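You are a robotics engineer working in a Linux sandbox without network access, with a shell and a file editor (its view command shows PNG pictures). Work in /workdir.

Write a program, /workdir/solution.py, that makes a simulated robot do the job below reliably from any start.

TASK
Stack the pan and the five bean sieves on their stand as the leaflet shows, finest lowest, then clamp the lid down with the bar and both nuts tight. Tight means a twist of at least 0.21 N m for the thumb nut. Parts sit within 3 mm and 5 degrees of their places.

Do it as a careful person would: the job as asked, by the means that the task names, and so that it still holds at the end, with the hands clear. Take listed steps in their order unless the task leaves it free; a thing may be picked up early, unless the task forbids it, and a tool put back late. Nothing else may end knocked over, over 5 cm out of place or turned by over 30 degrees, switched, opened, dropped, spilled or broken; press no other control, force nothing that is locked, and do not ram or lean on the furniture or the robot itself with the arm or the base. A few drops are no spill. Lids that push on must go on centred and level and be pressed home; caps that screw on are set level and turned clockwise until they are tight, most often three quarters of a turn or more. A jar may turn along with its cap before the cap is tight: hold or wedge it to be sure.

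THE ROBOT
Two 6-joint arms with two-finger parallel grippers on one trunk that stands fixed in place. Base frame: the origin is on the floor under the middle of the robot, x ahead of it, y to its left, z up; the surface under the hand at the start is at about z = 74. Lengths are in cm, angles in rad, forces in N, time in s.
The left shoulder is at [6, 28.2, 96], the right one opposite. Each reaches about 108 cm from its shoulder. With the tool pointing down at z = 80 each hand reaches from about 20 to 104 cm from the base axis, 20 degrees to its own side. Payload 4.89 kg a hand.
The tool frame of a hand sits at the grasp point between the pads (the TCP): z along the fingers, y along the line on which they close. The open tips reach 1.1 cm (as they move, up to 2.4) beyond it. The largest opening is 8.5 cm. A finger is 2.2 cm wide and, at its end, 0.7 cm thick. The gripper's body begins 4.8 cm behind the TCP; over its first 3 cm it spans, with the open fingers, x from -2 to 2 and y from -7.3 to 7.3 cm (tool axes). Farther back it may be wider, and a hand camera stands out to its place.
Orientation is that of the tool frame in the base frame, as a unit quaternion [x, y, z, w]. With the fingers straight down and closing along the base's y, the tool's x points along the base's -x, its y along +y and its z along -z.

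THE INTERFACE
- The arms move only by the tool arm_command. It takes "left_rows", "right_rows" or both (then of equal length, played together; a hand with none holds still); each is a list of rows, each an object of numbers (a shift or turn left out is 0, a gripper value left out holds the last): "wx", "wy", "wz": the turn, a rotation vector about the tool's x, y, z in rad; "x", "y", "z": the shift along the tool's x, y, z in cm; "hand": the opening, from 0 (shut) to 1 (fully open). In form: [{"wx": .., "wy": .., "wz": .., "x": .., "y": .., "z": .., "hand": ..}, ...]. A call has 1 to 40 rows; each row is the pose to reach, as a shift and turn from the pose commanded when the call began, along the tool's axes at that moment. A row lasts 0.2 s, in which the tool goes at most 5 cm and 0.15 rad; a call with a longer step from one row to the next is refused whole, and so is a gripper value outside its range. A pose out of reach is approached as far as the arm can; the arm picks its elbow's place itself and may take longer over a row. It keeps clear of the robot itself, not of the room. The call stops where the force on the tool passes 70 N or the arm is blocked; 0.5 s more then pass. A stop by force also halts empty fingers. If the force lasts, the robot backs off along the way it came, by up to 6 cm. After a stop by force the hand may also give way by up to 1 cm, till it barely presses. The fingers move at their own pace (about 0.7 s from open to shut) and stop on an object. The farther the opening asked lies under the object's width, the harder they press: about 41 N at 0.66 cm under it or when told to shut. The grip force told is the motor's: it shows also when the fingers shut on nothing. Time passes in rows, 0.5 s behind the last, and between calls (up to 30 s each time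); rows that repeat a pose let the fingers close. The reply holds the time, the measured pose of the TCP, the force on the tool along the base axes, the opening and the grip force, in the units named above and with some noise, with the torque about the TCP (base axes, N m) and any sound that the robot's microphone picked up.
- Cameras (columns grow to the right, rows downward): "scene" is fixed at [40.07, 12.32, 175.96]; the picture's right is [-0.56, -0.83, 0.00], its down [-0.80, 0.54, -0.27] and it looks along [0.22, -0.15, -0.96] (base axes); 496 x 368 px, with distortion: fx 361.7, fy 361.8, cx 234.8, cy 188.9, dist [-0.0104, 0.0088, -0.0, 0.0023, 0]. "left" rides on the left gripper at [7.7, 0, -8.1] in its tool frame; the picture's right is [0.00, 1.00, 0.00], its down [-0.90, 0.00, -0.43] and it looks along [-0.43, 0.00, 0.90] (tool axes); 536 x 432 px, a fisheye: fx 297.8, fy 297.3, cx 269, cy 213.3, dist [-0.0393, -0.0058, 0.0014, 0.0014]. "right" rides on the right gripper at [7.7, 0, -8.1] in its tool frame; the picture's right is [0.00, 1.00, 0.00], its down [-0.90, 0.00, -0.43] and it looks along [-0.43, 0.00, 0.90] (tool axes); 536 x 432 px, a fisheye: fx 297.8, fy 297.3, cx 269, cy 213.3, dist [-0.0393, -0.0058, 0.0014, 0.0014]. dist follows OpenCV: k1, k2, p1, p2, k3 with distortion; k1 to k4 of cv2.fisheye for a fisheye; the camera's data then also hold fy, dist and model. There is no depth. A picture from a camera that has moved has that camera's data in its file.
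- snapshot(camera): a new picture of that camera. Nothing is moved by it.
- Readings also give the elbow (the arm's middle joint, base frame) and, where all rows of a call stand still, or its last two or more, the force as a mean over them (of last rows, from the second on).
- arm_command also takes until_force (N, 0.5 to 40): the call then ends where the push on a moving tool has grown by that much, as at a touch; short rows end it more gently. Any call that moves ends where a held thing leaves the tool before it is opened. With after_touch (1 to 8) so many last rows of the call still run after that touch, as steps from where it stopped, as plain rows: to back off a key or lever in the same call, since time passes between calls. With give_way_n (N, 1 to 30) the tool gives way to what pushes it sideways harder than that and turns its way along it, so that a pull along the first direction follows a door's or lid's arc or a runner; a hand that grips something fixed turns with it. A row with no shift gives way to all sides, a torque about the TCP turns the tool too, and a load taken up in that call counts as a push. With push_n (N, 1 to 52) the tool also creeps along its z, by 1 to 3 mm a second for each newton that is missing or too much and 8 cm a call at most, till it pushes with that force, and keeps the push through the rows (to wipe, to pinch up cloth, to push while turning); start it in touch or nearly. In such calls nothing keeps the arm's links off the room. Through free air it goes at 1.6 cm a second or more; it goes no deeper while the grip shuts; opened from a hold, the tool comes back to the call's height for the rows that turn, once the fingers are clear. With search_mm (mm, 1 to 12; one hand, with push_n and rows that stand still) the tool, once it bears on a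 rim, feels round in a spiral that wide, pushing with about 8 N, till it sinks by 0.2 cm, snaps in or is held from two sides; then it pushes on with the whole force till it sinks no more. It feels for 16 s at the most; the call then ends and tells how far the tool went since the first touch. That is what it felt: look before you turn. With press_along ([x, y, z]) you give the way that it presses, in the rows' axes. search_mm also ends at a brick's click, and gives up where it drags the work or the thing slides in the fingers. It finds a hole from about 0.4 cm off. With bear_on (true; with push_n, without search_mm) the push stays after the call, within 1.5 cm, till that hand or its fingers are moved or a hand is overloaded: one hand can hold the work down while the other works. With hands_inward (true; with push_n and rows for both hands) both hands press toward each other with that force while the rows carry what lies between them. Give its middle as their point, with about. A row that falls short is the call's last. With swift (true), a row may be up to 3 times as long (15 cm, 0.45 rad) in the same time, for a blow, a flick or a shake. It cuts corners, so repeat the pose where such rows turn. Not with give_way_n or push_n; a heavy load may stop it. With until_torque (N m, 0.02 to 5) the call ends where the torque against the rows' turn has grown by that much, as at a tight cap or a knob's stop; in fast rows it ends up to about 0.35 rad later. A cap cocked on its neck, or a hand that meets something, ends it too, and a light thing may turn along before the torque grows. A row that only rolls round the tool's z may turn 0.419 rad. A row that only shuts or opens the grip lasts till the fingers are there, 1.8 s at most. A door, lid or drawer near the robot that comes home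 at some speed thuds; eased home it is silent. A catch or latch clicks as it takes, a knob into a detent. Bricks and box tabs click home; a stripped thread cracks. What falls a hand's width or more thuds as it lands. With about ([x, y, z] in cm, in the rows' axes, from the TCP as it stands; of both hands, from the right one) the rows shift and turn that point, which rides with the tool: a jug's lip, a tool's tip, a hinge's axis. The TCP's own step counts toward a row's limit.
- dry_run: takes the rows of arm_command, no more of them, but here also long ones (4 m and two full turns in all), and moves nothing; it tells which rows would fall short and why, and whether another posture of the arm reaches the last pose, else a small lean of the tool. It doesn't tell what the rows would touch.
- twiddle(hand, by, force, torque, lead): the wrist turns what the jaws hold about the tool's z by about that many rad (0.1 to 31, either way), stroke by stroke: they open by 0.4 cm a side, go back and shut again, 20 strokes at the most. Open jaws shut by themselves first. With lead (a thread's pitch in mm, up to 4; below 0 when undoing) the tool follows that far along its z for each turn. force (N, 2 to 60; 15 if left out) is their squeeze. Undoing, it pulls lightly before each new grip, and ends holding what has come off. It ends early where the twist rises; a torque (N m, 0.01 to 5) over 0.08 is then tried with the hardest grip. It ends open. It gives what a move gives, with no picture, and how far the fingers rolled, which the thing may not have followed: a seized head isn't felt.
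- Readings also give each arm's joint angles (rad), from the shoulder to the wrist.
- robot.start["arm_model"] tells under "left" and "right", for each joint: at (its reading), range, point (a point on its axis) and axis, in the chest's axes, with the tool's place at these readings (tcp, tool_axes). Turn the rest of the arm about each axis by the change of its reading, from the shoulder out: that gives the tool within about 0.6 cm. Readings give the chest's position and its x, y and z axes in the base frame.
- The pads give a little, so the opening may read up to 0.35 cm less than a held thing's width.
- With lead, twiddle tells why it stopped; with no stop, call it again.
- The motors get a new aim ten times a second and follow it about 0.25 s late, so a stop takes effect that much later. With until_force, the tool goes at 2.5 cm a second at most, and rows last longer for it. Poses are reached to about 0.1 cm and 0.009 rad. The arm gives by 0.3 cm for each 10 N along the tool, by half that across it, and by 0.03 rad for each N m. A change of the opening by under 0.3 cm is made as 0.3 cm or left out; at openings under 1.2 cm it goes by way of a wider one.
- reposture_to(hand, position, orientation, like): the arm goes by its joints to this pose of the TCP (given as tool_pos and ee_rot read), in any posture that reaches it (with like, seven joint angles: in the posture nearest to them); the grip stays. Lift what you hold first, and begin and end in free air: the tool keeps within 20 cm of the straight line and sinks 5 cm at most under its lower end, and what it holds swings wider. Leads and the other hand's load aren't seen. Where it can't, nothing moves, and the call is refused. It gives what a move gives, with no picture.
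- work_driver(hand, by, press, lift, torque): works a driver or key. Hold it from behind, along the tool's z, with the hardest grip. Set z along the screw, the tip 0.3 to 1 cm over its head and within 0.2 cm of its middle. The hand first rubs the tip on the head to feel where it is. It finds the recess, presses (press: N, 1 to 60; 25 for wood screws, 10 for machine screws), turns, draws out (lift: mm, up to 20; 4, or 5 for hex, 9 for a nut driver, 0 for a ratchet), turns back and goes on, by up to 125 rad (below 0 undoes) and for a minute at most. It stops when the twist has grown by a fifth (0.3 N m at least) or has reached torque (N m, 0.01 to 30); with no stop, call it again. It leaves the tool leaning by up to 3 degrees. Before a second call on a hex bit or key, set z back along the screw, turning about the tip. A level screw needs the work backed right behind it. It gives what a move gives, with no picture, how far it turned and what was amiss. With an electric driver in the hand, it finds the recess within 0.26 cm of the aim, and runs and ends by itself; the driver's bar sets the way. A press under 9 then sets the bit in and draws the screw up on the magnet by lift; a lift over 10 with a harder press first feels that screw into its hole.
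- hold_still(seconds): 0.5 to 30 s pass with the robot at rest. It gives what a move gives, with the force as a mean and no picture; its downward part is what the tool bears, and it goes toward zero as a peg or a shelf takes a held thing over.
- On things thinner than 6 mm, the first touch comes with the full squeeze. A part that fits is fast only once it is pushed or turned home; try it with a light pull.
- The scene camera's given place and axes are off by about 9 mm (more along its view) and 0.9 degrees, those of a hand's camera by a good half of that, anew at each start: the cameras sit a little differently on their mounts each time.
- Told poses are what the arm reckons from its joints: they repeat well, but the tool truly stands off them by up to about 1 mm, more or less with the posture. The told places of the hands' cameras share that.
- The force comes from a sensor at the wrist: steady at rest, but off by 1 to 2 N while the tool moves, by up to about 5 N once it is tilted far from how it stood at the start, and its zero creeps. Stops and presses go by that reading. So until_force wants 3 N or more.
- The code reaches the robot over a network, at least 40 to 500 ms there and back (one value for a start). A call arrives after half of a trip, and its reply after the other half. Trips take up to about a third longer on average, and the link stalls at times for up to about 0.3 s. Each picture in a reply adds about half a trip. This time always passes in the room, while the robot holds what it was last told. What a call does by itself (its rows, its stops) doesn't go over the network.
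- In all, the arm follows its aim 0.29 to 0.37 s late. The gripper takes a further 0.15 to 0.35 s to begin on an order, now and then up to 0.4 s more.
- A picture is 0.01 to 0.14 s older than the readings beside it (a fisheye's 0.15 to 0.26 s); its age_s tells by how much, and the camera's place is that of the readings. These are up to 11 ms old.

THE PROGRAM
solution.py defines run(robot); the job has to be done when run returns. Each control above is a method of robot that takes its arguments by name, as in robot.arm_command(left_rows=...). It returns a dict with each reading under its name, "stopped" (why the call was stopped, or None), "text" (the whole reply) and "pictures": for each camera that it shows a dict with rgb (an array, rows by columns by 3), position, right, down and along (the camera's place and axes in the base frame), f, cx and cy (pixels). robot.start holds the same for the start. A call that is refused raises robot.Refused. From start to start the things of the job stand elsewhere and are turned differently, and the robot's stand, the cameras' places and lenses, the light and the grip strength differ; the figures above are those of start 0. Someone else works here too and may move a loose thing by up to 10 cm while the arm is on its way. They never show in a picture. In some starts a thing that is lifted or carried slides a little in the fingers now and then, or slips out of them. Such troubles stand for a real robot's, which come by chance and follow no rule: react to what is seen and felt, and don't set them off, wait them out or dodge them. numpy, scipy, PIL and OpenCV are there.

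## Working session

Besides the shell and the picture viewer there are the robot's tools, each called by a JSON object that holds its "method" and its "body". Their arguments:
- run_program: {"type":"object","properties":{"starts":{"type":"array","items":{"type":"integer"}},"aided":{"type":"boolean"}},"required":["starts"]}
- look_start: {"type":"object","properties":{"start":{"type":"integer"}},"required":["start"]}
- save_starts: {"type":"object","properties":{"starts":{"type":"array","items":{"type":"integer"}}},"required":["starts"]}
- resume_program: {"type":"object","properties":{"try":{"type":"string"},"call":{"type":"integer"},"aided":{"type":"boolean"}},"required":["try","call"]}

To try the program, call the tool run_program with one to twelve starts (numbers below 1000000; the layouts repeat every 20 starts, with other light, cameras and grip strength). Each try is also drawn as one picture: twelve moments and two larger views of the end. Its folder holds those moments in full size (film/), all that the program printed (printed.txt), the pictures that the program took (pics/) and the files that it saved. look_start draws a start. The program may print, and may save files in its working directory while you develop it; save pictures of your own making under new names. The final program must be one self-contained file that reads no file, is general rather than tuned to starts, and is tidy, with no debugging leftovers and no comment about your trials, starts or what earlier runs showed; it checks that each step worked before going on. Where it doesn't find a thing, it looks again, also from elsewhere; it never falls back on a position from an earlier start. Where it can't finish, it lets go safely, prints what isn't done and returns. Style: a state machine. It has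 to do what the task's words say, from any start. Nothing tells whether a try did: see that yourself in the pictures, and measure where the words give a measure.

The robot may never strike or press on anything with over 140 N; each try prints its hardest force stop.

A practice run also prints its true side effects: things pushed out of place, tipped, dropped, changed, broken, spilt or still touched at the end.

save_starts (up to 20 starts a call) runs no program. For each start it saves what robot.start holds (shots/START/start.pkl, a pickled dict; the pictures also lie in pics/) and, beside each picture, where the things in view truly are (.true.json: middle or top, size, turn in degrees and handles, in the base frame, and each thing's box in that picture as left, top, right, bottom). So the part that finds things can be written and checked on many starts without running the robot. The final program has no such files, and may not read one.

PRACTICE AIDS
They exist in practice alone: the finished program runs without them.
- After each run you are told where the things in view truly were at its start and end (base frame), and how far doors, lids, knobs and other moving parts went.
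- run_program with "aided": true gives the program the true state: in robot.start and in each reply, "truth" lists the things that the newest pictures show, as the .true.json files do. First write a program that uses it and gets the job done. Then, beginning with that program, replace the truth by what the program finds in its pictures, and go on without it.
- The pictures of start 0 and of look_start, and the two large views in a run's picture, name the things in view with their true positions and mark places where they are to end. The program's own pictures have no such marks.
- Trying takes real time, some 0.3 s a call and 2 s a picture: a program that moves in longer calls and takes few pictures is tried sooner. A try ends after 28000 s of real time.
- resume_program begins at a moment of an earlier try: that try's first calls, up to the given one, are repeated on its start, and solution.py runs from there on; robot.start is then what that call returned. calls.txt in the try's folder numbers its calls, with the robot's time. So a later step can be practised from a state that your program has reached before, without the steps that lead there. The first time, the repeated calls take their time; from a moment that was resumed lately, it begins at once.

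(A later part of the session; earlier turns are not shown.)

{"method": "run_program", "body": {"starts": [1040,1043,1046,1049,1051,1053,1055,1058], "aided": true}}

```text
start 1040: the program ran to its end; ended at 1001 s after 567 calls; force stops 0; side effects: sv nut1 was dropped, not set down; sv bar was dropped, not set down; sv lid was dropped, not set down; sv was dropped, not set down; sv nut0 was dropped, not set down; sv was dropped, not set down; picture: runs/028_start1040/film.png
truly, at the start (base frame, cm): sieve stand middle [69.0, -9.0, 85.1], turned -94.0 degrees; silver catch pan middle [68.4, -28.6, 75.8], turned -66.0 degrees; blue sieve middle [71.1, 17.8, 75.8], turned -76.0 degrees; green sieve middle [67.2, -45.9, 75.8], turned 7.0 degrees; yellow sieve middle [85.7, 20.8, 75.8], turned 83.0 degrees; orange sieve middle [83.5, 1.5, 75.8], turned -90.0 degrees; red sieve middle [55.0, 14.6, 75.8], turned 119.0 degrees; sieve lid middle [83.5, -14.5, 75.7], turned 90.0 degrees; black clamp bar middle [57.6, -13.5, 74.6], turned -89.0 degrees; thumb nut middle [53.2, 0.8, 74.8], turned -151.0 degrees; thumb nut middle [41.5, -21.6, 74.8], turned 88.0 degrees; cork stopper middle [65.5, 36.8, 75.1], turned 90.0 degrees; cork stopper middle [72.3, 36.8, 75.1], turned 90.0 degrees; cork stopper middle [65.5, 30.0, 75.1], turned 90.0 degrees; cork stopper middle [72.3, 30.0, 75.1], turned 90.0 degrees; cork stopper middle [79.1, 36.8, 75.1], turned 90.0 degrees
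truly, at the end (base frame, cm): sieve stand middle [69.0, -9.0, 85.1], turned -94.0 degrees; silver catch pan middle [69.0, -9.0, 77.8], turned -50.0 degrees; blue sieve middle [69.0, -9.0, 80.6], turned -142.0 degrees; green sieve middle [69.0, -9.0, 83.4], turned 44.0 degrees; yellow sieve middle [69.0, -9.0, 86.2], turned 47.0 degrees; orange sieve middle [68.9, -9.0, 89.0], turned -64.0 degrees; red sieve middle [68.9, -9.0, 91.8], turned 98.0 degrees; sieve lid middle [68.9, -9.0, 94.5], turned 105.0 degrees; black clamp bar middle [69.0, -9.1, 94.6], turned -94.0 degrees; thumb nut middle [69.5, -1.4, 96.7], turned 163.0 degrees; thumb nut middle [68.4, -16.6, 96.7], turned -99.0 degrees; cork stopper middle [65.5, 36.8, 75.1], turned 90.0 degrees; cork stopper middle [65.5, 30.0, 75.1], turned 90.0 degrees
second nut right t 941.1 call 533
DROP second nut from (41.49 -21.59 74.00 t 0.0 0.0 y 0.0) row 5 at [ 41.6 -21.6  96.1] stand (68.96 -8.96 74.00 t 0.0 0.0 y 85.9)
TRUTH [([69.5, -1.4, 96.7], 0), ([41.6, -21.5, 74.8], 0)]
second nut: dropped
== recover second nut right t 951.1 call 539
== locate second nut right t 953.4 call 541
        way up (41.61 -21.50 74.00 t 0.0 0.0 y 0.0) 1.00 28 23 10 12 17 15 13 14 16 16 13 22 21 18 8 17 17 19
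        way up (91.67 -18.53 74.00 t 0.0 0.0 y 0.0) 0.95 16 16 13 9 14 5 8 4 7 13 4 5 9 6 -4 5 9 8
      find second nut 0.81 (41.61 -21.50 74.00 t 0.0 0.0 y 0.0)
== approach second nut right t 956.8 call 544
        way up (41.55 -21.47 74.00 t 0.0 0.0 y 0.0) 1.00 32 10 20 12 12 7 7 4 1 8 13 9 5 5 7 10 13 13
        way up (29.83 -18.60 74.00 t 0.0 0.0 y -132.8) 1.00 -10 -15 -6 -10 -10 -7 -8 -14 -14 -10 -8 -15 -6 -12 -10 -12 -8 -8
      find second nut 0.87 (41.55 -21.47 74.00 t 0.0 0.0 y 0.0)
      grasp right (41.55 -21.47 76.80 t 0.0 0.0 y 180.0) cost 4.8 moved 0.07 gap 16.69 lift False
== take second nut right t 961.5 call 547
      grip 2.96 [ 0.1  -0.52  0.83] (41.61 -21.45 76.78 t 0.5 -0.2 y -179.7)
== lift second nut right t 968.4 call 550
        way up (41.59 -21.36 74.00 t 0.0 0.0 y 0.0) 0.88 32 8 11 6 11 12 0 6 3 1 14 4 3 1 -1 3 1 1
      in hand second nut (0.05 0.11 2.78 t -0.5 -0.2 y -179.7) 0.97 | loose (-0.02 0.11 2.82 t 0.8 -0.5 y -179.7) 0.97 
== _sight second nut right t 971.7 call 553
      in hand second nut (0.01 0.10 2.78 t -0.4 -0.2 y -179.7) 0.99 | loose (-0.01 0.11 2.76 t 0.8 -0.4 y -179.7) 1.00 
      stand (68.99 -8.93 74.00 t 0.0 0.0 y 85.9) 0.8285714285714286
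      mark rod (68.37 -16.50 96.30 t 0.0 0.0 y 85.9) 0.9032258064516129 off [-0.07  0.01  0.  ]
== lower second nut right t 977.1 call 556
      in hand second nut (0.03 0.08 2.78 t -0.4 -0.2 y -179.7) 0.97 | loose (-0.01 0.08 2.81 t 0.3 -0.2 y -179.7) 0.97 
   [561 t=984.0 stopped in row 7 (right hand): the force on the tool changed by as much as was asked; the ]
      touched True short 0.05 [ 0.05 -0.01] [ 0.3 -0.4  0.8]
== mount_nut second nut right t 984.0 call 561
      pushed 2.585 [ 68.4  -16.61  98.66] [ 3.8 -1.6  6.8] 0.04
      pull 0.0 [ 5.74 -0.74 -4.86] 2.96
== start_thread second nut right t 991.8 call 564
== _run_down second nut right t 991.8 call 564
== finish second nut right t 995.4 call 566
Not done: the first nut is not tight; the second nut is not tight.
robot time 1000.7 calls 567 real 1671 wall 06:52:24 cpu 139.7

start 1043: the program ran to its end; ended at 867 s after 466 calls; force stops 0; side effects: sv bar was dropped, not set down; sv nut1 was dropped, not set down; sv lid was dropped, not set down; sv was dropped, not set down; sv nut0 was dropped, not set down; sv pan was dropped, not set down; picture: runs/028_start1043/film.png
truly, at the start (base frame, cm): sieve stand middle [64.8, -6.4, 85.1], turned -88.0 degrees; silver catch pan middle [77.5, -23.5, 75.8], turned 90.0 degrees; blue sieve middle [63.2, 24.9, 75.8], turned -155.0 degrees; green sieve middle [60.3, -39.4, 75.8], turned -105.0 degrees; yellow sieve middle [77.5, 20.0, 75.8], turned -90.0 degrees; orange sieve middle [78.5, 6.5, 75.8], turned -90.0 degrees; red sieve middle [58.7, 10.9, 75.8], turned -89.0 degrees; sieve lid middle [78.5, -9.5, 75.7], turned 90.0 degrees; black clamp bar middle [47.8, -5.6, 74.6], turned -53.0 degrees; thumb nut middle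 [59.6, -21.5, 74.8], turned -17.0 degrees; thumb nut middle [64.6, -28.6, 74.8], turned -173.0 degrees; cork stopper middle [60.5, 35.0, 75.1], turned 90.0 degrees; cork stopper middle [67.3, 35.0, 75.1], turned 90.0 degrees; cork stopper middle [60.5, 41.8, 75.1], turned 90.0 degrees; cork stopper middle [67.3, 41.8, 75.1], turned 90.0 degrees; cork stopper middle [74.1, 35.0, 75.1], turned 90.0 degrees
truly, at the end (base frame, cm): sieve stand middle [64.8, -6.4, 85.1], turned -88.0 degrees; silver catch pan middle [64.8, -6.4, 77.8], turned 152.0 degrees; blue sieve middle [64.7, -6.3, 80.6], turned -179.0 degrees; green sieve middle [64.7, -6.3, 83.4], turned -58.0 degrees; yellow sieve middle [64.7, -6.4, 86.2], turned 141.0 degrees; orange sieve middle [64.6, -6.4, 89.0], turned -74.0 degrees; red sieve middle [64.7, -6.4, 91.8], turned -102.0 degrees; sieve lid middle [64.7, -6.4, 94.5], turned 88.0 degrees; black clamp bar middle [64.8, -6.4, 94.6], turned -88.0 degrees; thumb nut middle [64.5, 1.2, 96.7], turned -161.0 degrees; cork stopper middle [60.5, 41.8, 75.1], turned 90.0 degrees; cork stopper middle [60.5, 35.0, 75.1], turned 90.0 degrees; cork stopper middle [67.3, 41.8, 75.1], turned 90.0 degrees; cork stopper middle [67.3, 35.0, 75.1], turned 90.0 degrees
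 -60.0)
== take second nut right t 795.9 call 437
   [439 t=801.2 stopped in row 7 (right hand): the force on the tool changed by as much as was asked; the ]
second nut: the arm met something on the way down
== recover second nut right t 801.2 call 439
== locate second nut right t 806.0 call 442
        way up (78.33 -23.39 74.00 t 0.0 0.0 y 33.9) 1.00 20 24 21 40 44 21 27 14 9 14 17 18 21 13 11 17 11 17
        way up (87.75 -20.04 74.00 t 0.0 0.0 y -140.3) 1.00 10 12 12 14 13 9 -2 3 14 12 14 13 15 7 -0 4 2 9
      find second nut 0.88 (77.46 -23.98 75.46 t 47.6 31.9 y 33.9)
== approach second nut right t 812.6 call 445
        way up (78.28 -23.44 74.00 t 0.0 0.0 y 33.8) 1.00 10 7 9 35 36 6 11 7 9 10 4 18 17 6 5 13 9 7
        way up (77.56 -24.10 74.00 t 0.0 0.0 y 0.0) 1.00 2 8 -5 -4 -2 -2 -1 4 -1 0 4 -5 -3 -3 1 4 3 0
      find second nut 0.92 (77.41 -24.03 75.46 t 47.6 31.9 y 33.8)
      grasp right (78.96 -22.99 77.04 t -22.8 -15.3 y 33.8) cost 29.5 moved 0.07 gap 6.24 turn_over (59.59 -38.19 76.43 t 24.1 -41.8 y -60.0)
== take second nut right t 823.7 call 449
   [451 t=829.4 stopped in row 8 (right hand): the force on the tool changed by as much as was asked; the ]
second nut: the arm met something on the way down
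== recover second nut right t 829.4 call 451
== locate second nut right t 834.2 call 454
        way up (78.34 -23.38 74.00 t 0.0 0.0 y 29.8) 1.00 16 19 24 40 39 18 20 20 13 7 10 16 18 22 21 14 17 16
        way up (65.53 19.80 74.00 t 0.0 0.0 y 63.9) 0.15 -7 -9 -4 -4 -3 -2 -9 -8 -4 -2 -8 -6 -6 -3 -4 -5 -4 -9
      find second nut 0.83 (77.43 -23.90 75.46 t 49.7 28.4 y 29.8)
== approach second nut right t 840.7 call 457
        way up (78.27 -23.41 74.00 t 0.0 0.0 y 28.7) 1.00 12 1 11 37 35 8 11 12 11 6 4 20 19 8 8 8 5 10
        way up (77.83 -23.65 74.00 t 0.0 0.0 y 0.0) 1.00 8 7 -4 -4 -4 -6 1 0 4 -1 2 -2 -7 -0 1 7 1 -0
      find second nut 0.93 (77.35 -23.91 75.46 t 50.3 27.5 y 28.7)
      grasp right (78.98 -23.02 77.04 t -24.1 -13.2 y 28.7) cost 35.9 moved 0.08 gap 6.20 turn_over (59.59 -38.19 76.43 t 24.1 -41.8 y -60.0)
== take second nut right t 852.1 call 461
   [463 t=857.3 stopped in row 7 (right hand): the force on the tool changed by as much as was asked; the ]
second nut: the arm met something on the way down
== give_up second nut right t 857.3 call 463
== finish second nut right t 858.6 call 464
Not done: the second nut is not in place; the first nut is not tight.
robot time 866.4 calls 466 real 1446 wall 06:48:38 cpu 76.8

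start 1046: the program ran to its end; ended at 883 s after 494 calls; force stops 0; side effects: sv bar was dropped, not set down; sv was dropped, not set down; sv nut0 was dropped, not set down; sv pan was dropped, not set down; sv was dropped, not set down; sv lid was dropped, not set down; picture: runs/028_start1046/film.png
truly, at the start (base frame, cm): sieve stand middle [69.5, -5.0, 85.1], turned -90.0 degrees; silver catch pan middle [83.1, -23.3, 75.8], turned 93.0 degrees; blue sieve middle [64.6, 25.0, 75.8], turned -90.0 degrees; green sieve middle [69.8, -31.2, 75.8], turned -172.0 degrees; yellow sieve middle [79.3, 23.1, 75.8], turned 174.0 degrees; orange sieve middle [83.1, 7.5, 75.8], turned -90.0 degrees; red sieve middle [63.9, 11.8, 75.8], turned -95.0 degrees; sieve lid middle [83.5, -9.5, 75.7], turned 90.0 degrees; black clamp bar middle [49.0, -2.9, 74.6], turned -13.0 degrees; thumb nut middle [59.6, -31.1, 74.8], turned 92.0 degrees; thumb nut middle [59.5, -38.9, 74.8], turned -150.0 degrees; cork stopper middle [65.5, 35.0, 75.1], turned 90.0 degrees; cork stopper middle [72.3, 35.0, 75.1], turned 90.0 degrees; cork stopper middle [65.5, 41.8, 75.1], turned 90.0 degrees; cork stopper middle [72.3, 41.8, 75.1], turned 90.0 degrees; cork stopper middle [79.1, 35.0, 75.1], turned 90.0 degrees
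truly, at the end (base frame, cm): sieve stand middle [69.5, -5.0, 85.1], turned -90.0 degrees; silver catch pan middle [69.5, -5.0, 77.8], turned 111.0 degrees; blue sieve middle [69.5, -4.9, 80.6], turned 157.0 degrees; green sieve middle [69.5, -5.0, 83.4], turned -128.0 degrees; yellow sieve middle [69.5, -5.0, 86.2], turned 143.0 degrees; orange sieve middle [69.5, -5.0, 89.0], turned -124.0 degrees; red sieve middle [69.5, -5.0, 91.8], turned -95.0 degrees; sieve lid middle [69.5, -5.0, 94.5], turned 83.0 degrees; black clamp bar middle [69.6, -5.0, 94.6], turned 90.0 degrees; thumb nut middle [69.5, 2.6, 96.7], turned 52.0 degrees; thumb nut middle [69.1, -59.2, 75.4], turned -3.0 degrees; cork stopper middle [65.5, 41.8, 75.1], turned 90.0 degrees; cork stopper middle [65.5, 35.0, 75.1], turned 90.0 degrees
right t 832.1 call 467
== locate second nut right t 837.4 call 469
        way up (69.04 -59.49 74.00 t 0.0 0.0 y -89.1) 1.00 16 10 16 14 22 20 27 24 19 21 17 12 16 21 34 30 18 21
        way up (92.27 -25.67 74.00 t 0.0 0.0 y 67.5) 1.00 13 11 12 15 19 24 19 21 10 14 12 8 8 19 22 22 9 17
      find second nut 0.61 (69.02 -58.44 75.46 t 0.9 -57.3 y -89.1)
== approach second nut right t 840.4 call 472
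second nut: no hand can get at it
== recover second nut right t 840.4 call 472
== locate second nut right t 846.1 call 474
        way up (68.97 -59.50 74.00 t 0.0 0.0 y -91.2) 1.00 11 11 12 8 16 15 29 26 22 19 16 11 11 33 36 33 18 16
        way up (83.72 12.22 74.00 t 0.0 0.0 y 20.9) 0.17 -11 -9 -4 -1 -11 -12 -12 -11 -5 -10 -11 -11 -9 -10 -9 -10 -9 -4
      find second nut 0.78 (68.99 -58.45 75.46 t -1.2 -57.3 y -91.2)
== approach second nut right t 849.5 call 477
second nut: no hand can get at it
== recover second nut right t 849.5 call 477
== locate second nut right t 855.3 call 479
        way up (69.08 -59.49 74.00 t 0.0 0.0 y -74.4) 1.00 11 15 15 7 12 23 31 24 18 18 11 9 18 30 30 33 17 16
        way up (91.48 -25.40 74.00 t 0.0 0.0 y 106.2) 1.00 14 9 16 18 14 12 13 25 11 13 10 9 6 13 21 22 8 17
      find second nut 0.74 (68.80 -58.47 75.46 t 15.4 -55.2 y -74.4)
== approach second nut right t 858.8 call 482
second nut: no hand can get at it
== recover second nut right t 858.8 call 482
== locate second nut right t 864.2 call 484
        way up (69.25 -59.53 74.00 t 0.0 0.0 y -72.0) 1.00 16 16 16 5 18 22 29 24 10 8 12 13 15 18 30 32 24 12
        way up (92.34 -25.55 74.00 t 0.0 0.0 y 71.6) 1.00 15 9 18 13 7 21 9 11 8 8 6 -1 10 14 16 14 18 14
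      find second nut 0.73 (68.92 -58.53 75.46 t 17.7 -54.5 y -72.0)
== approach second nut right t 867.6 call 487
second nut: no hand can get at it
== recover second nut right t 867.6 call 487
== locate second nut right t 873.5 call 489
        way up (68.97 -59.46 74.00 t 0.0 0.0 y -89.9) 1.00 15 13 15 9 16 19 28 16 20 13 15 18 24 29 35 26 21 19
        way up (92.43 -25.03 74.00 t 0.0 0.0 y -78.9) 1.00 12 16 25 6 13 9 17 22 13 17 20 13 10 14 25 13 13 22
      find second nut 0.77 (68.97 -58.41 75.46 t 0.1 -57.3 y -89.9)
== approach second nut right t 876.1 call 492
second nut: no hand can get at it
== give_up second nut right t 876.1 call 492
== finish second nut right t 881.0 call 493
Not done: the second nut is not in place; the first nut is not tight.
robot time 883.4 calls 494 real 1473 wall 06:49:06 cpu 78.9

start 1049: the program ran to its end; ended at 1117 s after 604 calls; force stops 0; side effects: sv nut1 was dropped, not set down; sv was dropped, not set down; sv lid was dropped, not set down; sv pan was dropped, not set down; sv bar was dropped, not set down; picture: runs/028_start1049/film.png
truly, at the start (base frame, cm): sieve stand middle [69.5, -5.0, 85.1], turned -90.0 degrees; silver catch pan middle [82.3, -22.8, 75.8], turned 90.0 degrees; blue sieve middle [45.6, 12.9, 75.8], turned 57.0 degrees; green sieve middle [71.9, -37.7, 75.8], turned -179.0 degrees; yellow sieve middle [76.9, 22.0, 75.8], turned -34.0 degrees; orange sieve middle [83.5, 6.5, 75.8], turned -90.0 degrees; red sieve middle [61.7, 12.7, 75.8], turned -97.0 degrees; sieve lid middle [83.5, -9.5, 75.7], turned 90.0 degrees; black clamp bar middle [50.9, -5.5, 74.6], turned 89.0 degrees; thumb nut middle [71.0, -18.6, 74.8], turned 172.0 degrees; thumb nut middle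 [58.5, -7.4, 74.8], turned -22.0 degrees; cork stopper middle [65.5, 35.0, 75.1], turned 90.0 degrees; cork stopper middle [72.3, 35.0, 75.1], turned 90.0 degrees; cork stopper middle [65.5, 41.8, 75.1], turned 90.0 degrees; cork stopper middle [72.3, 41.8, 75.1], turned 90.0 degrees; cork stopper middle [79.1, 35.0, 75.1], turned 90.0 degrees
truly, at the end (base frame, cm): sieve stand middle [69.5, -5.0, 85.1], turned -90.0 degrees; silver catch pan middle [69.5, -5.0, 77.8], turned 151.0 degrees; blue sieve middle [69.5, -5.0, 80.6], turned 44.0 degrees; green sieve middle [69.5, -5.0, 83.4], turned -135.0 degrees; yellow sieve middle [69.5, -5.0, 86.2], turned -67.0 degrees; orange sieve middle [69.4, -5.0, 89.0], turned -60.0 degrees; red sieve middle [69.4, -5.0, 91.8], turned -113.0 degrees; sieve lid middle [69.4, -5.0, 94.5], turned 107.0 degrees; black clamp bar middle [69.5, -5.1, 94.6], turned 90.0 degrees; thumb nut middle [91.7, -52.9, 75.5], turned -77.0 degrees; thumb nut middle [69.5, 2.6, 96.7], turned -124.0 degrees; cork stopper middle [65.5, 41.8, 75.1], turned 90.0 degrees; cork stopper middle [65.5, 35.0, 75.1], turned 90.0 degrees
d pose is now the measured one
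== recover second nut right t 1064.9 call 577
== locate second nut right t 1068.1 call 579
        way up (91.80 -52.74 74.00 t 0.0 0.0 y 9.4) 1.00 12 4 38 34 12 17 14 13 13 12 17 12 8 17 10 16 17 23
        way up (93.85 -25.31 74.00 t 0.0 0.0 y -86.2) 1.00 5 5 4 -2 2 16 9 12 11 10 2 5 7 14 17 10 7 8
      find second nut 0.66 (90.77 -52.91 75.46 t 56.5 9.3 y 9.4)
== approach second nut right t 1073.4 call 582
second nut: no hand can get at it
== recover second nut right t 1073.4 call 582
== locate second nut right t 1078.8 call 584
        way up (91.84 -52.77 74.00 t 0.0 0.0 y 8.6) 1.00 12 21 38 38 23 12 7 8 6 12 21 18 11 20 18 12 11 13
        way up (94.42 -24.07 74.00 t 0.0 0.0 y -53.8) 1.00 5 8 13 16 8 8 2 5 8 2 10 8 6 6 11 9 18 7
      find second nut 0.81 (90.80 -52.93 75.46 t 56.7 8.6 y 8.6)
== approach second nut right t 1082.0 call 587
second nut: no hand can get at it
== recover second nut right t 1082.0 call 587
== locate second nut right t 1088.0 call 589
        way up (91.84 -52.82 74.00 t 0.0 0.0 y 16.4) 1.00 11 13 33 35 17 8 14 10 10 10 22 20 12 21 17 13 13 16
        way up (94.63 -23.98 74.00 t 0.0 0.0 y -79.2) 1.00 8 10 12 6 -1 1 4 8 12 8 8 6 8 4 13 11 13 0
      find second nut 0.77 (90.83 -53.11 75.46 t 55.0 16.2 y 16.4)
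== approach second nut right t 1091.2 call 592
second nut: no hand can get at it
== recover second nut right t 1091.2 call 592
== locate second nut right t 1097.2 call 594
        way up (91.82 -52.76 74.00 t 0.0 0.0 y 17.7) 1.00 10 20 31 34 19 12 11 8 12 10 23 20 14 14 21 13 15 23
        way up (94.62 -23.95 74.00 t 0.0 0.0 y -79.2) 1.00 6 7 8 6 -1 8 5 3 13 13 8 12 9 6 14 12 14 4
      find second nut 0.76 (90.82 -53.08 75.46 t 54.6 17.4 y 17.7)
== approach second nut right t 1100.4 call 597
second nut: no hand can get at it
== recover second nut right t 1100.4 call 597
== locate second nut right t 1105.7 call 599
        way up (91.84 -52.74 74.00 t 0.0 0.0 y 17.5) 1.00 8 18 29 33 16 16 11 7 10 4 21 17 12 16 15 19 16 22
        way up (93.87 -23.73 74.00 t 0.0 0.0 y 131.9) 1.00 8 2 9 12 6 5 5 2 12 8 6 1 3 4 12 11 4 -1
      find second nut 0.75 (90.84 -53.06 75.46 t 54.6 17.2 y 17.5)
== approach second nut right t 1109.0 call 602
second nut: no hand can get at it
== give_up second nut right t 1109.0 call 602
== finish second nut right t 1113.9 call 603
Not done: the second nut is not in place; the first nut is not tight.
robot time 1117.0 calls 604 real 1744 wall 06:54:36 cpu 175.5

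start 1051: the program ran to its end; ended at 638 s after 261 calls; force stops 0; side effects: none; picture: runs/028_start1051/film.png
truly, at the start (base frame, cm): sieve stand middle [57.2, -22.3, 85.1], turned -99.0 degrees; silver catch pan middle [72.5, -41.3, 75.8], turned 81.0 degrees; blue sieve middle [57.0, 8.9, 75.8], turned -95.0 degrees; green sieve middle [59.1, -47.4, 75.8], turned -85.0 degrees; yellow sieve middle [71.0, 5.2, 75.8], turned -97.0 degrees; orange sieve middle [73.3, -10.1, 75.8], turned -90.0 degrees; red sieve middle [48.4, -4.1, 75.8], turned -92.0 degrees; sieve lid middle [72.6, -24.0, 75.7], turned 85.0 degrees; black clamp bar middle [36.6, -25.8, 74.6], turned -39.0 degrees; thumb nut middle [37.2, -36.9, 74.8], turned -106.0 degrees; thumb nut middle [65.0, -57.5, 74.8], turned 87.0 degrees; cork stopper middle [55.5, 20.0, 75.1], turned 90.0 degrees; cork stopper middle [62.3, 20.0, 75.1], turned 90.0 degrees; cork stopper middle [69.1, 20.0, 75.1], turned 90.0 degrees; cork stopper middle [55.5, 26.8, 75.1], turned 90.0 degrees; cork stopper middle [62.3, 26.8, 75.1], turned 90.0 degrees
truly, at the end (base frame, cm): sieve stand middle [57.2, -22.3, 85.1], turned -99.0 degrees; silver catch pan middle [53.8, -36.9, 76.8], turned 82.0 degrees; blue sieve middle [57.0, 8.9, 75.8], turned -95.0 degrees; green sieve middle [59.0, -47.6, 75.8], turned -84.0 degrees; yellow sieve middle [71.0, 5.2, 75.8], turned -97.0 degrees; orange sieve middle [73.3, -10.1, 75.8], turned -90.0 degrees; red sieve middle [48.4, -4.1, 75.8], turned -92.0 degrees; sieve lid middle [72.6, -24.0, 75.7], turned 85.0 degrees; black clamp bar middle [36.6, -25.8, 74.6], turned -39.0 degrees; thumb nut middle [37.2, -36.9, 74.8], turned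 -106.0 degrees; thumb nut middle [65.0, -57.5, 74.8], turned 87.0 degrees; oak display block middle [59.5, 50.2, 75.6], turned -90.0 degrees; cork stopper middle [55.5, 26.8, 75.1], turned 90.0 degrees; cork stopper middle [62.3, 26.8, 75.1], turned 90.0 degrees; clear hood middle [72.5, 52.0, 78.5], turned -90.0 degrees; cork stopper middle [55.5, 20.0, 75.1], turned 90.0 degrees
-7.7 -6.4 y -0.5)
        propped 0.40 (55.13 -36.87 74.57 t -9.2 -6.9 y -0.7) 0.87 0.42
        propped 0.71 (54.72 -36.84 75.04 t -8.8 -8.4 y -0.7) 0.87 0.41
        propped 0.26 (63.64 -31.94 77.56 t -24.5 -21.0 y -6.2) 0.83 0.24
      find pan 0.30 None
        propped 0.40 (54.36 -36.69 74.23 t -9.8 -3.7 y -0.7) 0.99 0.59
        propped 1.02 (54.16 -36.93 74.66 t -11.6 4.2 y 1.0) 1.00 0.60
        propped 0.51 (56.60 -22.94 73.94 t 0.2 0.2 y 0.0) 0.73 0.69
      find pan 0.63 (54.16 -36.93 74.66 t -11.6 4.2 y 1.0)
        propped 0.40 (55.09 -37.57 74.81 t -10.1 4.5 y 0.8) 0.91 0.35
        propped 0.74 (55.13 -36.94 74.85 t -8.7 -7.4 y -0.7) 0.91 0.37
        propped 0.30 (47.85 -41.65 77.03 t -23.5 -22.3 y -5.7) 0.96 0.10
      find pan 0.30 None
        propped 0.40 (54.33 -36.77 74.26 t -13.0 0.6 y 1.0) 0.99 0.65
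        propped 0.98 (54.16 -36.70 73.81 t -2.3 -2.8 y -0.0) 0.99 0.64
        propped 0.54 (56.58 -22.98 73.95 t -0.0 0.6 y 0.0) 0.72 0.72
      find pan 0.62 (53.99 -36.87 74.00 t 0.0 0.0 y 0.0)
        propped 0.40 (54.53 -37.10 73.84 t -1.5 -0.3 y 0.0) 0.90 0.47
        propped 0.83 (54.36 -37.06 73.97 t -1.4 -2.9 y -0.0) 0.90 0.52
        propped 0.26 (45.35 -44.58 78.77 t 0.2 32.2 y -0.1) 0.99 0.07
      find pan 0.30 None
        propped 0.40 (54.10 -36.66 73.83 t -2.1 -4.0 y 0.0) 0.99 0.60
        propped 0.97 (54.19 -36.67 74.59 t -13.0 -1.4 y -0.0) 0.99 0.59
        propped 0.53 (56.56 -23.00 73.98 t 0.2 0.5 y -0.0) 0.73 0.72
      find pan 0.58 (53.95 -36.88 74.00 t 0.0 0.0 y 0.0)
        propped 0.40 (54.52 -37.07 73.84 t -1.2 -0.9 y -0.0) 0.90 0.46
        propped 0.81 (54.42 -37.05 73.95 t -1.8 -2.9 y -0.0) 0.90 0.52
        propped 0.25 (46.00 -43.93 78.12 t -16.6 14.6 y 2.6) 0.99 0.07
      find pan 0.30 None
        propped 0.40 (54.05 -36.58 73.88 t -1.4 -4.5 y 0.0) 0.98 0.54
        propped 1.02 (54.24 -36.69 73.70 t -3.3 -2.7 y -0.0) 0.98 0.62
        propped 0.56 (56.55 -22.99 74.00 t 0.2 0.6 y 0.0) 0.72 0.70
      find pan 0.64 (54.24 -36.69 73.70 t -3.3 -2.7 y -0.0)
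pan: it does not stay where it is seen
== give_up pan right t 631.0 call 259
== finish pan right t 635.9 call 260
Not done: the pan is not in place; the blue is not in place; the green is not in place; the yellow is not in place; the orange is not in place; the red is not in place; the lid is not in place; the bar is not in place; the first nut is not in place; the second nut is not in place.
robot time 638.1 calls 261 real 1041 wall 06:41:53 cpu 165.0

start 1053: the program ran to its end; ended at 847 s after 457 calls; force stops 0; side effects: sv was dropped, not set down; sv bar was dropped, not set down; sv nut1 was dropped, not set down; sv nut0 was dropped, not set down; sv lid was dropped, not set down; sv was dropped, not set down; picture: runs/028_start1053/film.png
truly, at the start (base frame, cm): sieve stand middle [63.1, -4.2, 85.1], turned -91.0 degrees; silver catch pan middle [75.5, -23.4, 75.8], turned 5.0 degrees; blue sieve middle [63.3, 14.8, 75.8], turned -175.0 degrees; green sieve middle [71.8, -42.9, 75.8], turned 60.0 degrees; yellow sieve middle [84.1, 29.4, 75.8], turned -105.0 degrees; orange sieve middle [77.1, 4.3, 75.8], turned -90.0 degrees; red sieve middle [44.8, 15.0, 75.8], turned 86.0 degrees; sieve lid middle [78.5, -8.3, 75.7], turned 90.0 degrees; black clamp bar middle [52.0, -29.0, 74.6], turned 72.0 degrees; thumb nut middle [47.0, -4.6, 74.8], turned -48.0 degrees; thumb nut middle [46.2, 6.0, 74.8], turned 84.0 degrees; cork stopper middle [60.5, 35.0, 75.1], turned 90.0 degrees; cork stopper middle [67.3, 35.0, 75.1], turned 90.0 degrees; cork stopper middle [74.1, 35.0, 75.1], turned 90.0 degrees; cork stopper middle [60.5, 41.8, 75.1], turned 90.0 degrees; cork stopper middle [67.3, 41.8, 75.1], turned 90.0 degrees
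truly, at the end (base frame, cm): sieve stand middle [63.1, -4.2, 85.1], turned -91.0 degrees; silver catch pan middle [63.2, -4.2, 77.8], turned 71.0 degrees; blue sieve middle [63.2, -4.1, 80.6], turned 167.0 degrees; green sieve middle [63.2, -4.1, 83.4], turned 105.0 degrees; yellow sieve middle [63.2, -4.1, 86.2], turned -137.0 degrees; orange sieve middle [63.1, -4.2, 89.0], turned -137.0 degrees; red sieve middle [63.1, -4.2, 91.8], turned 70.0 degrees; sieve lid middle [63.1, -4.2, 94.5], turned 86.0 degrees; black clamp bar middle [63.1, -4.2, 94.6], turned 89.0 degrees; thumb nut middle [63.0, -11.8, 96.7], turned 120.0 degrees; thumb nut middle [63.3, 3.4, 96.7], turned -63.0 degrees; cork stopper middle [60.5, 41.8, 75.1], turned 90.0 degrees; cork stopper middle [60.5, 35.0, 75.1], turned 90.0 degrees; cork stopper middle [67.3, 41.8, 75.1], turned 90.0 degrees; cork stopper middle [67.3, 35.0, 75.1], turned 90.0 degrees; oak display block middle [64.5, 65.2, 75.6], turned -90.0 degrees
150.3) 0.98 | loose (-0.02 -0.13 2.88 t 0.7 -0.5 y 150.3) 0.98 
== _sight second nut left t 779.7 call 422
DROP second nut from (46.59 5.67 74.00 t 0.0 0.0 y 0.0) row 5 at [46.5  5.7 96.1] stand (63.14 -4.10 74.00 t 0.0 0.0 y 88.7)
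TRUTH [([63.0, -11.8, 96.7], 0), ([46.5, 5.7, 74.8], 0)]
second nut: dropped
== recover second nut left t 790.3 call 428
== locate second nut left t 793.1 call 430
        way up (46.46 5.55 74.00 t 0.0 0.0 y 0.0) 1.00 36 22 10 12 12 17 18 14 20 21 21 22 14 16 16 18 10 10
        way up (80.35 0.24 74.00 t 0.0 0.0 y -95.5) 0.40 0 -3 -6 -7 -4 -4 6 -2 -2 -1 -1 -4 2 1 7 4 3 -4
      find second nut 0.93 (46.46 5.55 74.00 t 0.0 0.0 y 0.0)
== approach second nut left t 797.6 call 433
        way up (46.45 5.57 74.00 t 0.0 0.0 y 0.0) 1.00 34 14 9 10 1 11 4 4 4 4 8 6 8 10 7 8 9 10
        way up (54.24 -1.54 74.00 t 0.0 0.0 y -179.4) 1.00 -6 -8 -4 -8 -7 -8 -7 -3 -4 -1 -0 -7 -8 -11 -6 -7 -12 -10
      find second nut 0.89 (46.45 5.57 74.00 t 0.0 0.0 y 0.0)
      grasp left (46.45 5.57 76.80 t 0.0 0.0 y 150.0) cost 5.2 moved 0.03 gap 7.39 lift False
== take second nut left t 803.5 call 436
      grip 2.99 [-0.53  0.19  0.35] (46.44 5.62 76.79 t -0.0 0.0 y 150.3)
== lift second nut left t 810.8 call 439
        way up (46.44 5.48 74.00 t 0.0 0.0 y 0.0) 0.86 31 4 -1 4 4 7 1 4 4 4 9 -2 8 8 6 7 2 2
      in hand second nut (-0.07 -0.12 2.79 t 0.0 0.0 y 150.3) 0.95 | loose (-0.08 -0.14 2.78 t 0.7 0.7 y 150.3) 0.98 
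== _sight second nut left t 814.7 call 442
      in hand second nut (-0.10 -0.12 2.79 t 0.0 0.0 y 150.3) 0.89 | loose (-0.12 -0.14 2.80 t 0.8 0.7 y 150.3) 0.89 
      stand (63.09 -4.34 74.00 t 0.0 0.0 y 88.9) 0.9104477611940298
      mark rod (63.19 3.34 96.30 t 0.0 0.0 y 88.9) 1.0 off [-0.04  0.08  0.  ]
== lower second nut left t 819.8 call 445
      in hand second nut (-0.10 -0.13 2.79 t 0.0 0.0 y 150.3) 0.91 | loose (-0.12 -0.14 2.79 t 0.9 0.6 y 150.3) 0.91 
   [450 t=827.7 stopped in row 7 (left hand): the force on the tool changed by as much as was asked; the c]
      touched True short 0.08 [ 0.06 -0.08] [-0.6 -0.1  0.3]
== mount_nut second nut left t 827.7 call 450
      pushed 2.6 [63.37  3.39 98.68] [-1.4  0.1  5.9] 0.02
      pull 0.0 [-0.39 -0.2  -7.95] 2.99
== start_thread second nut left t 835.8 call 453
== _run_down second nut left t 835.8 call 453
== finish second nut left t 839.1 call 455
Not done: the first nut is not tight; the second nut is not tight.
robot time 846.6 calls 457 real 1431 wall 06:49:20 cpu 73.2

start 1055: the program ran to its end; ended at 918 s after 490 calls; force stops 0; side effects: sv nut0 was dropped, not set down; sv lid was dropped, not set down; sv was dropped, not set down; sv was dropped, not set down; sv nut1 was dropped, not set down; sv pan was dropped, not set down; picture: runs/028_start1055/film.png
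truly, at the start (base frame, cm): sieve stand middle [74.9, -2.6, 85.1], turned 92.0 degrees; silver catch pan middle [92.7, -35.3, 75.8], turned -75.0 degrees; blue sieve middle [74.6, 18.0, 75.8], turned -95.0 degrees; green sieve middle [72.8, -25.7, 75.8], turned -94.0 degrees; yellow sieve middle [87.5, 20.0, 75.8], turned -90.0 degrees; orange sieve middle [88.5, 6.5, 75.8], turned -90.0 degrees; red sieve middle [59.5, 11.7, 75.8], turned 158.0 degrees; sieve lid middle [88.5, -9.5, 75.7], turned 90.0 degrees; black clamp bar middle [56.3, -6.7, 74.6], turned 72.0 degrees; thumb nut middle [71.2, -16.2, 74.8], turned -117.0 degrees; thumb nut middle [63.0, -33.3, 74.8], turned -164.0 degrees; cork stopper middle [70.5, 35.0, 75.1], turned 90.0 degrees; cork stopper middle [70.5, 41.8, 75.1], turned 90.0 degrees; cork stopper middle [77.3, 35.0, 75.1], turned 90.0 degrees; cork stopper middle [77.3, 41.8, 75.1], turned 90.0 degrees; cork stopper middle [84.1, 35.0, 75.1], turned 90.0 degrees
truly, at the end (base frame, cm): sieve stand middle [74.9, -2.6, 85.1], turned 92.0 degrees; silver catch pan middle [74.9, -2.6, 77.8], turned -2.0 degrees; blue sieve middle [74.9, -2.6, 80.6], turned -121.0 degrees; green sieve middle [75.0, -2.6, 83.4], turned -61.0 degrees; yellow sieve middle [74.9, -2.6, 86.2], turned -117.0 degrees; orange sieve middle [74.9, -2.6, 89.0], turned -15.0 degrees; red sieve middle [74.9, -2.6, 91.8], turned 147.0 degrees; sieve lid middle [75.0, -2.7, 94.5], turned 89.0 degrees; black clamp bar middle [75.0, -2.7, 94.6], turned 92.0 degrees; thumb nut middle [74.6, 5.0, 96.7], turned -53.0 degrees; thumb nut middle [66.7, -52.5, 74.8], turned 157.0 degrees
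t right t 866.0 call 463
second nut: no hand can get at it
== recover second nut right t 866.0 call 463
== locate second nut right t 872.0 call 465
        way up (66.69 -52.56 74.00 t 0.0 0.0 y 0.0) 1.00 34 43 26 23 20 9 24 31 28 25 24 22 14 24 25 25 27 30
        way up (104.10 -18.20 74.00 t 0.0 0.0 y 25.0) 1.00 9 8 10 15 4 7 6 10 5 6 8 8 3 4 3 8 4 3
      find second nut 0.83 (66.69 -52.56 75.60 t 0.0 0.0 y 180.0)
== approach second nut right t 875.6 call 468
second nut: no hand can get at it
== recover second nut right t 875.6 call 468
== locate second nut right t 881.8 call 470
        way up (66.74 -52.60 74.00 t 0.0 0.0 y 0.0) 1.00 34 43 32 22 26 15 26 25 23 24 18 20 17 25 31 25 27 29
        way up (103.99 -17.34 74.00 t 0.0 0.0 y -175.9) 1.00 5 7 7 9 3 7 5 7 7 8 12 8 8 9 4 3 5 5
      find second nut 0.83 (66.74 -52.60 75.60 t 0.0 0.0 y 180.0)
== approach second nut right t 884.4 call 473
second nut: no hand can get at it
== recover second nut right t 884.4 call 473
== locate second nut right t 890.0 call 475
        way up (66.71 -52.61 74.00 t 0.0 0.0 y 0.0) 1.00 34 43 29 26 18 12 14 22 23 22 23 22 23 21 25 22 25 28
        way up (104.04 -18.10 74.00 t 0.0 0.0 y 179.2) 1.00 11 8 7 11 4 5 4 5 6 10 13 8 5 2 4 6 7 3
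      find second nut 0.83 (66.71 -52.61 75.60 t 0.0 0.0 y 180.0)
== approach second nut right t 893.2 call 478
second nut: no hand can get at it
== recover second nut right t 893.2 call 478
== locate second nut right t 899.5 call 480
        way up (66.70 -52.60 74.00 t 0.0 0.0 y 0.0) 1.00 32 41 25 23 22 19 20 21 24 24 22 20 17 26 27 26 25 33
        way up (104.53 -17.93 74.00 t 0.0 0.0 y 0.0) 1.00 12 5 6 10 3 8 6 9 2 4 8 8 4 5 4 7 4 2
      find second nut 0.81 (66.70 -52.60 75.60 t 0.0 0.0 y 180.0)
== approach second nut right t 902.1 call 483
second nut: no hand can get at it
== recover second nut right t 902.1 call 483
== locate second nut right t 908.3 call 485
        way up (66.69 -52.60 74.00 t 0.0 0.0 y 0.0) 1.00 32 40 27 25 22 19 18 24 28 27 25 24 17 22 22 24 30 29
        way up (103.88 -19.00 74.00 t 0.0 0.0 y -64.9) 1.00 13 7 11 14 4 7 3 8 5 5 11 5 4 5 2 15 2 0
      find second nut 0.79 (66.69 -52.60 75.60 t 0.0 0.0 y 180.0)
== approach second nut right t 910.9 call 488
second nut: no hand can get at it
== give_up second nut right t 910.9 call 488
== finish second nut right t 915.8 call 489
Not done: the second nut is not in place; the first nut is not tight.
robot time 918.2 calls 490 real 1493 wall 06:50:24 cpu 98.3

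start 1058: the program ran to its end; ended at 888 s after 469 calls; force stops 0; side effects: sv was dropped, not set down; sv was dropped, not set down; sv lid was dropped, not set down; sv bar was dropped, not set down; sv nut0 was dropped, not set down; sv pan was dropped, not set down; picture: runs/028_start1058/film.png
truly, at the start (base frame, cm): sieve stand middle [58.4, -8.3, 85.1], turned -93.0 degrees; silver catch pan middle [72.4, -35.1, 75.8], turned 82.0 degrees; blue sieve middle [54.4, 15.8, 75.8], turned 84.0 degrees; green sieve middle [40.4, -40.6, 75.8], turned 19.0 degrees; yellow sieve middle [71.5, 17.4, 75.8], turned -76.0 degrees; orange sieve middle [73.0, 0.2, 75.8], turned -90.0 degrees; red sieve middle [36.1, -4.2, 75.8], turned 11.0 degrees; sieve lid middle [72.7, -17.8, 75.7], turned 90.0 degrees; black clamp bar middle [48.0, -12.0, 74.6], turned -90.0 degrees; thumb nut middle [57.5, -22.4, 74.8], turned 42.0 degrees; thumb nut middle [40.6, -20.0, 74.8], turned 84.0 degrees; cork stopper middle [62.3, 30.0, 75.1], turned 90.0 degrees; cork stopper middle [69.1, 30.0, 75.1], turned 90.0 degrees; cork stopper middle [55.5, 30.0, 75.1], turned 90.0 degrees; cork stopper middle [62.3, 36.8, 75.1], turned 90.0 degrees; cork stopper middle [69.1, 36.8, 75.1], turned 90.0 degrees
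truly, at the end (base frame, cm): sieve stand middle [58.4, -8.3, 85.1], turned -93.0 degrees; silver catch pan middle [58.4, -8.2, 77.8], turned 147.0 degrees; blue sieve middle [58.4, -8.2, 80.6], turned 64.0 degrees; green sieve middle [58.4, -8.2, 83.4], turned 64.0 degrees; yellow sieve middle [58.4, -8.1, 86.2], turned -91.0 degrees; orange sieve middle [58.3, -8.1, 89.0], turned -137.0 degrees; red sieve middle [58.3, -8.2, 91.8], turned 22.0 degrees; sieve lid middle [58.3, -8.2, 94.5], turned 106.0 degrees; black clamp bar middle [58.4, -8.2, 94.6], turned -93.0 degrees; thumb nut middle [58.8, -0.7, 96.7], turned -47.0 degrees; thumb nut middle [58.0, -15.9, 96.7], turned -48.0 degrees; cork stopper middle [55.5, 36.8, 75.1], turned 90.0 degrees; cork stopper middle [55.5, 30.0, 75.1], turned 90.0 degrees; cork stopper middle [62.3, 36.8, 75.1], turned 90.0 degrees; oak display block middle [59.5, 60.2, 75.6], turned -90.0 degrees; cork stopper middle [62.3, 30.0, 75.1], turned 90.0 degrees
 824.3 call 434
== locate second nut right t 827.2 call 436
        way up (36.18 -27.01 74.00 t 0.0 0.0 y 0.0) 1.00 36 27 16 18 18 13 21 16 21 21 16 23 16 13 15 9 16 20
        way up (58.03 38.16 74.00 t 0.0 0.0 y 18.6) 1.00 4 9 11 15 12 14 6 5 8 2 11 14 5 6 4 12 11 5
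      find second nut 0.78 (36.18 -27.01 74.00 t 0.0 0.0 y 0.0)
== approach second nut right t 831.3 call 439
        way up (36.20 -26.92 74.00 t 0.0 0.0 y 0.0) 1.00 32 14 11 14 9 18 6 4 3 2 7 5 7 5 11 8 12 6
      find second nut 0.85 (36.20 -26.92 74.00 t 0.0 0.0 y 0.0)
      grasp right (36.20 -26.92 76.80 t 0.0 0.0 y -165.0) cost 4.3 moved 0.09 gap 14.23 lift False
== take second nut right t 837.3 call 442
      grip 2.92 [-0.62  0.15  1.88] (36.19 -26.88 76.80 t 0.1 0.1 y -164.9)
== lift second nut right t 844.6 call 445
        way up (36.21 -26.80 74.00 t 0.0 0.0 y 0.0) 0.82 27 4 5 11 7 12 8 3 0 10 6 3 10 5 2 4 3 -0
      in hand second nut (-0.02 0.07 2.80 t -0.1 0.1 y -164.9) 0.95 | loose (0.01 0.05 2.73 t 0.4 0.8 y -164.9) 0.98 
== _sight second nut right t 848.6 call 448
      in hand second nut (-0.07 0.11 2.80 t -0.1 0.1 y -164.9) 0.94 | loose (-0.04 0.09 2.75 t 0.6 0.8 y -164.9) 0.97 
      stand (58.23 -8.14 74.00 t 0.0 0.0 y 87.2) None
      mark rod (57.84 -15.76 96.30 t 0.0 0.0 y 86.7) 0.967741935483871 off [ 0.03 -0.01  0.  ]
== lower second nut right t 854.3 call 451
      in hand second nut (-0.11 0.10 2.80 t -0.1 0.1 y -164.9) 0.89 | loose (-0.07 0.10 2.73 t 0.6 0.5 y -164.9) 0.92 
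   [456 t=862.2 stopped in row 7 (right hand): the force on the tool changed by as much as was asked; the ]
      touched True short 0.32 [-0.01 -0.03] [0.7 0.2 1.8]
      in hand second nut (-0.11 0.12 2.80 t -0.1 0.1 y -164.9) 0.86 | loose (-0.07 0.10 2.73 t 0.7 0.6 y -164.9) 0.88 
      in hand second nut (-0.08 0.09 2.80 t -0.1 0.1 y -164.9) 0.85 | loose (-0.11 0.08 2.79 t 1.5 0.6 y -164.9) 0.88 
   [463 t=871.4 stopped in row 8 (right hand): the force on the tool changed by as much as was asked; the ]
      touched True short -0.02 [0.14 0.06] [ 0.2 -0.1  0. ]
== mount_nut second nut right t 871.4 call 463
      pushed 2.6 [ 57.99 -15.77  98.63] [-1.6 -0.5  5.5] 0.0
      pull 0.010000000000005116 [ 3.38  1.73 -5.83] 2.88
== start_thread second nut right t 879.8 call 466
== _run_down second nut right t 879.8 call 466
== finish second nut right t 883.3 call 468
Not done: the first nut is not tight; the second nut is not tight.
robot time 888.1 calls 469 real 1487 wall 06:50:17 cpu 72.9
```

```bash
cd /workdir; grep -n -E "DROP|TRUTH|: [a-z]|grasp|laid|\[[0-9]+ t=" runs/028_start1043/printed.txt | tail -42 | cut -c1-200; ls runs/028_start1043/pics | tail -8; cat logs.py
```

```text
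216:lid: dropped
230:      grasp right (78.00 -10.06 78.10 t 0.0 0.0 y -150.0) cost 8.0 moved 0.05 gap 0.81 lift False
241:   [267 t=467.9 stopped in row 10 (right hand): the force on the tool changed by as much as was asked; the]
249:      grasp right (47.90 -5.72 76.60 t 0.0 0.0 y -53.5) cost 4.7 moved 0.03 gap 5.35 lift False
255:DROP bar from (47.90 -5.72 74.00 t 0.0 0.0 y 126.5) row 8 at [ 50.9  -5.9 103.5] stand (64.83 -6.51 74.00 t 0.0 0.0 y 91.6)
256:TRUTH [([49.0, -4.7, 74.6], 0)]
257:bar: dropped
266:      grasp right (49.04 -4.83 76.60 t 0.0 0.0 y -52.1) cost 4.8 moved 0.03 gap 4.15 lift False
277:   [309 t=540.3 stopped in row 16 (right hand): the force on the tool changed by as much as was asked; the]
287:      grasp right (59.75 -21.54 76.80 t 0.0 0.0 y 180.0) cost 7.4 moved 0.09 gap 1.44 lift False
293:DROP first nut from (59.75 -21.54 74.00 t 0.0 0.0 y 0.0) row 6 at [ 59.8 -21.6  99.3] stand (64.84 -6.54 74.00 t 0.0 0.0 y 91.5)
294:TRUTH [([51.1, -25.5, 74.8], 0), ([64.6, -28.6, 74.8], 0)]
295:first nut: dropped
305:      grasp right (51.16 -25.52 76.80 t 0.0 0.0 y -165.0) cost 5.1 moved 0.11 gap 8.23 lift False
312:DROP first nut from (51.16 -25.52 74.00 t 0.0 0.0 y 0.0) row 11 at [ 56.9 -14.1 103.5] stand (64.84 -6.54 74.00 t 0.0 0.0 y 91.5)
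313:TRUTH [([55.3, -17.7, 74.8], 0), ([64.6, -28.6, 74.8], 0)]
314:first nut: dropped
324:      grasp right (55.40 -17.80 76.80 t 0.0 0.0 y -165.0) cost 6.6 moved 0.15 gap 2.30 lift False
336:   [369 t=646.3 stopped in row 7 (right hand): the force on the tool changed by as much as was asked; the ]
345:      grasp right (64.73 -28.74 76.80 t 0.0 0.0 y 165.0) cost 5.2 moved 0.09 gap 5.79 lift False
351:DROP second nut from (64.73 -28.74 74.00 t 0.0 0.0 y 0.0) row 6 at [ 64.7 -28.7  98.4] stand (64.84 -6.54 74.00 t 0.0 0.0 y 91.5)
352:TRUTH [([64.5, 1.2, 96.7], 0), ([66.5, -25.3, 74.8], 180)]
353:second nut: dropped
362:      grasp right (67.90 -26.11 76.41 t -41.8 24.1 y 150.0) cost 7.2 moved 0.08 gap 6.17 turn_over (76.83 -24.06 77.04 t 23.8 13.7 y -150.0)
366:   [404 t=720.1 stopped in row 11 (right hand): the force on the tool changed by as much as was asked; the]
367:      laid (76.84 -24.04 77.24 t 23.8 13.9 y -150.2) (76.83 -24.06 77.04 t 23.8 13.7 y -150.0) 2.9 [ 1.4 -0.9 -0.3]
376:      grasp right (78.96 -23.03 77.04 t -24.2 -13.0 y 28.3) cost 12.1 moved 0.06 gap 6.20 turn_over (59.59 -38.19 76.43 t 24.1 -41.8 y -60.0)
378:   [415 t=744.6 stopped in row 5 (right hand): the force on the tool changed by as much as was asked; the ]
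379:second nut: the arm met something on the way down
389:      grasp right (78.97 -23.01 77.04 t -22.9 -15.2 y 33.7) cost 17.8 moved 0.06 gap 6.26 turn_over (59.59 -38.19 76.43 t 24.1 -41.8 y -60.0)
391:   [427 t=773.1 stopped in row 7 (right hand): the force on the tool changed by as much as was asked; the ]
392:second nut: the arm met something on the way down
402:      grasp right (79.01 -23.03 77.04 t -24.1 -13.2 y 28.6) cost 24.0 moved 0.02 gap 6.23 turn_over (59.59 -38.19 76.43 t 24.1 -41.8 y -60.0)
404:   [439 t=801.2 stopped in row 7 (right hand): the force on the tool changed by as much as was asked; the ]
405:second nut: the arm met something on the way down
415:      grasp right (78.96 -22.99 77.04 t -22.8 -15.3 y 33.8) cost 29.5 moved 0.07 gap 6.24 turn_over (59.59 -38.19 76.43 t 24.1 -41.8 y -60.0)
417:   [451 t=829.4 stopped in row 8 (right hand): the force on the tool changed by as much as was asked; the ]
418:second nut: the arm met something on the way down
428:      grasp right (78.98 -23.02 77.04 t -24.1 -13.2 y 28.7) cost 35.9 moved 0.08 gap 6.20 turn_over (59.59 -38.19 76.43 t 24.1 -41.8 y -60.0)
430:   [463 t=857.3 stopped in row 7 (right hand): the force on the tool changed by as much as was asked; the ]
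431:second nut: the arm met something on the way down
434:Not done: the second nut is not in place; the first nut is not tight.
491_right.json
491_right.png
495_right.json
495_right.png
503_right.json
503_right.png
508_right.json
508_right.png
import pickle,numpy as np
def read(run):
    out=[]
    with open(f'/workdir/runs/{run}/log.pkl','rb') as f:
        while True:
            try: out.append(pickle.load(f))
            except EOFError: return out
def shots(run):
    "list of dict(side,pic,read,truth,call)"
    last={}; out=[]
    for i,(n,k,r) in enumerate(read(run)):
        if 'left_tool_pos' in r or 'right_tool_pos' in r: last={**last,**{a:b for a,b in r.items() if a not in('pictures','truth')}}
        if n=='snapshot':
            t=r.get('truth'); t=t['things'] if isinstance(t,dict) else t
            out.append(dict(side=k['camera'],pic=r['pictures'][k['camera']],read=last,truth=t,call=i))
    return out
```

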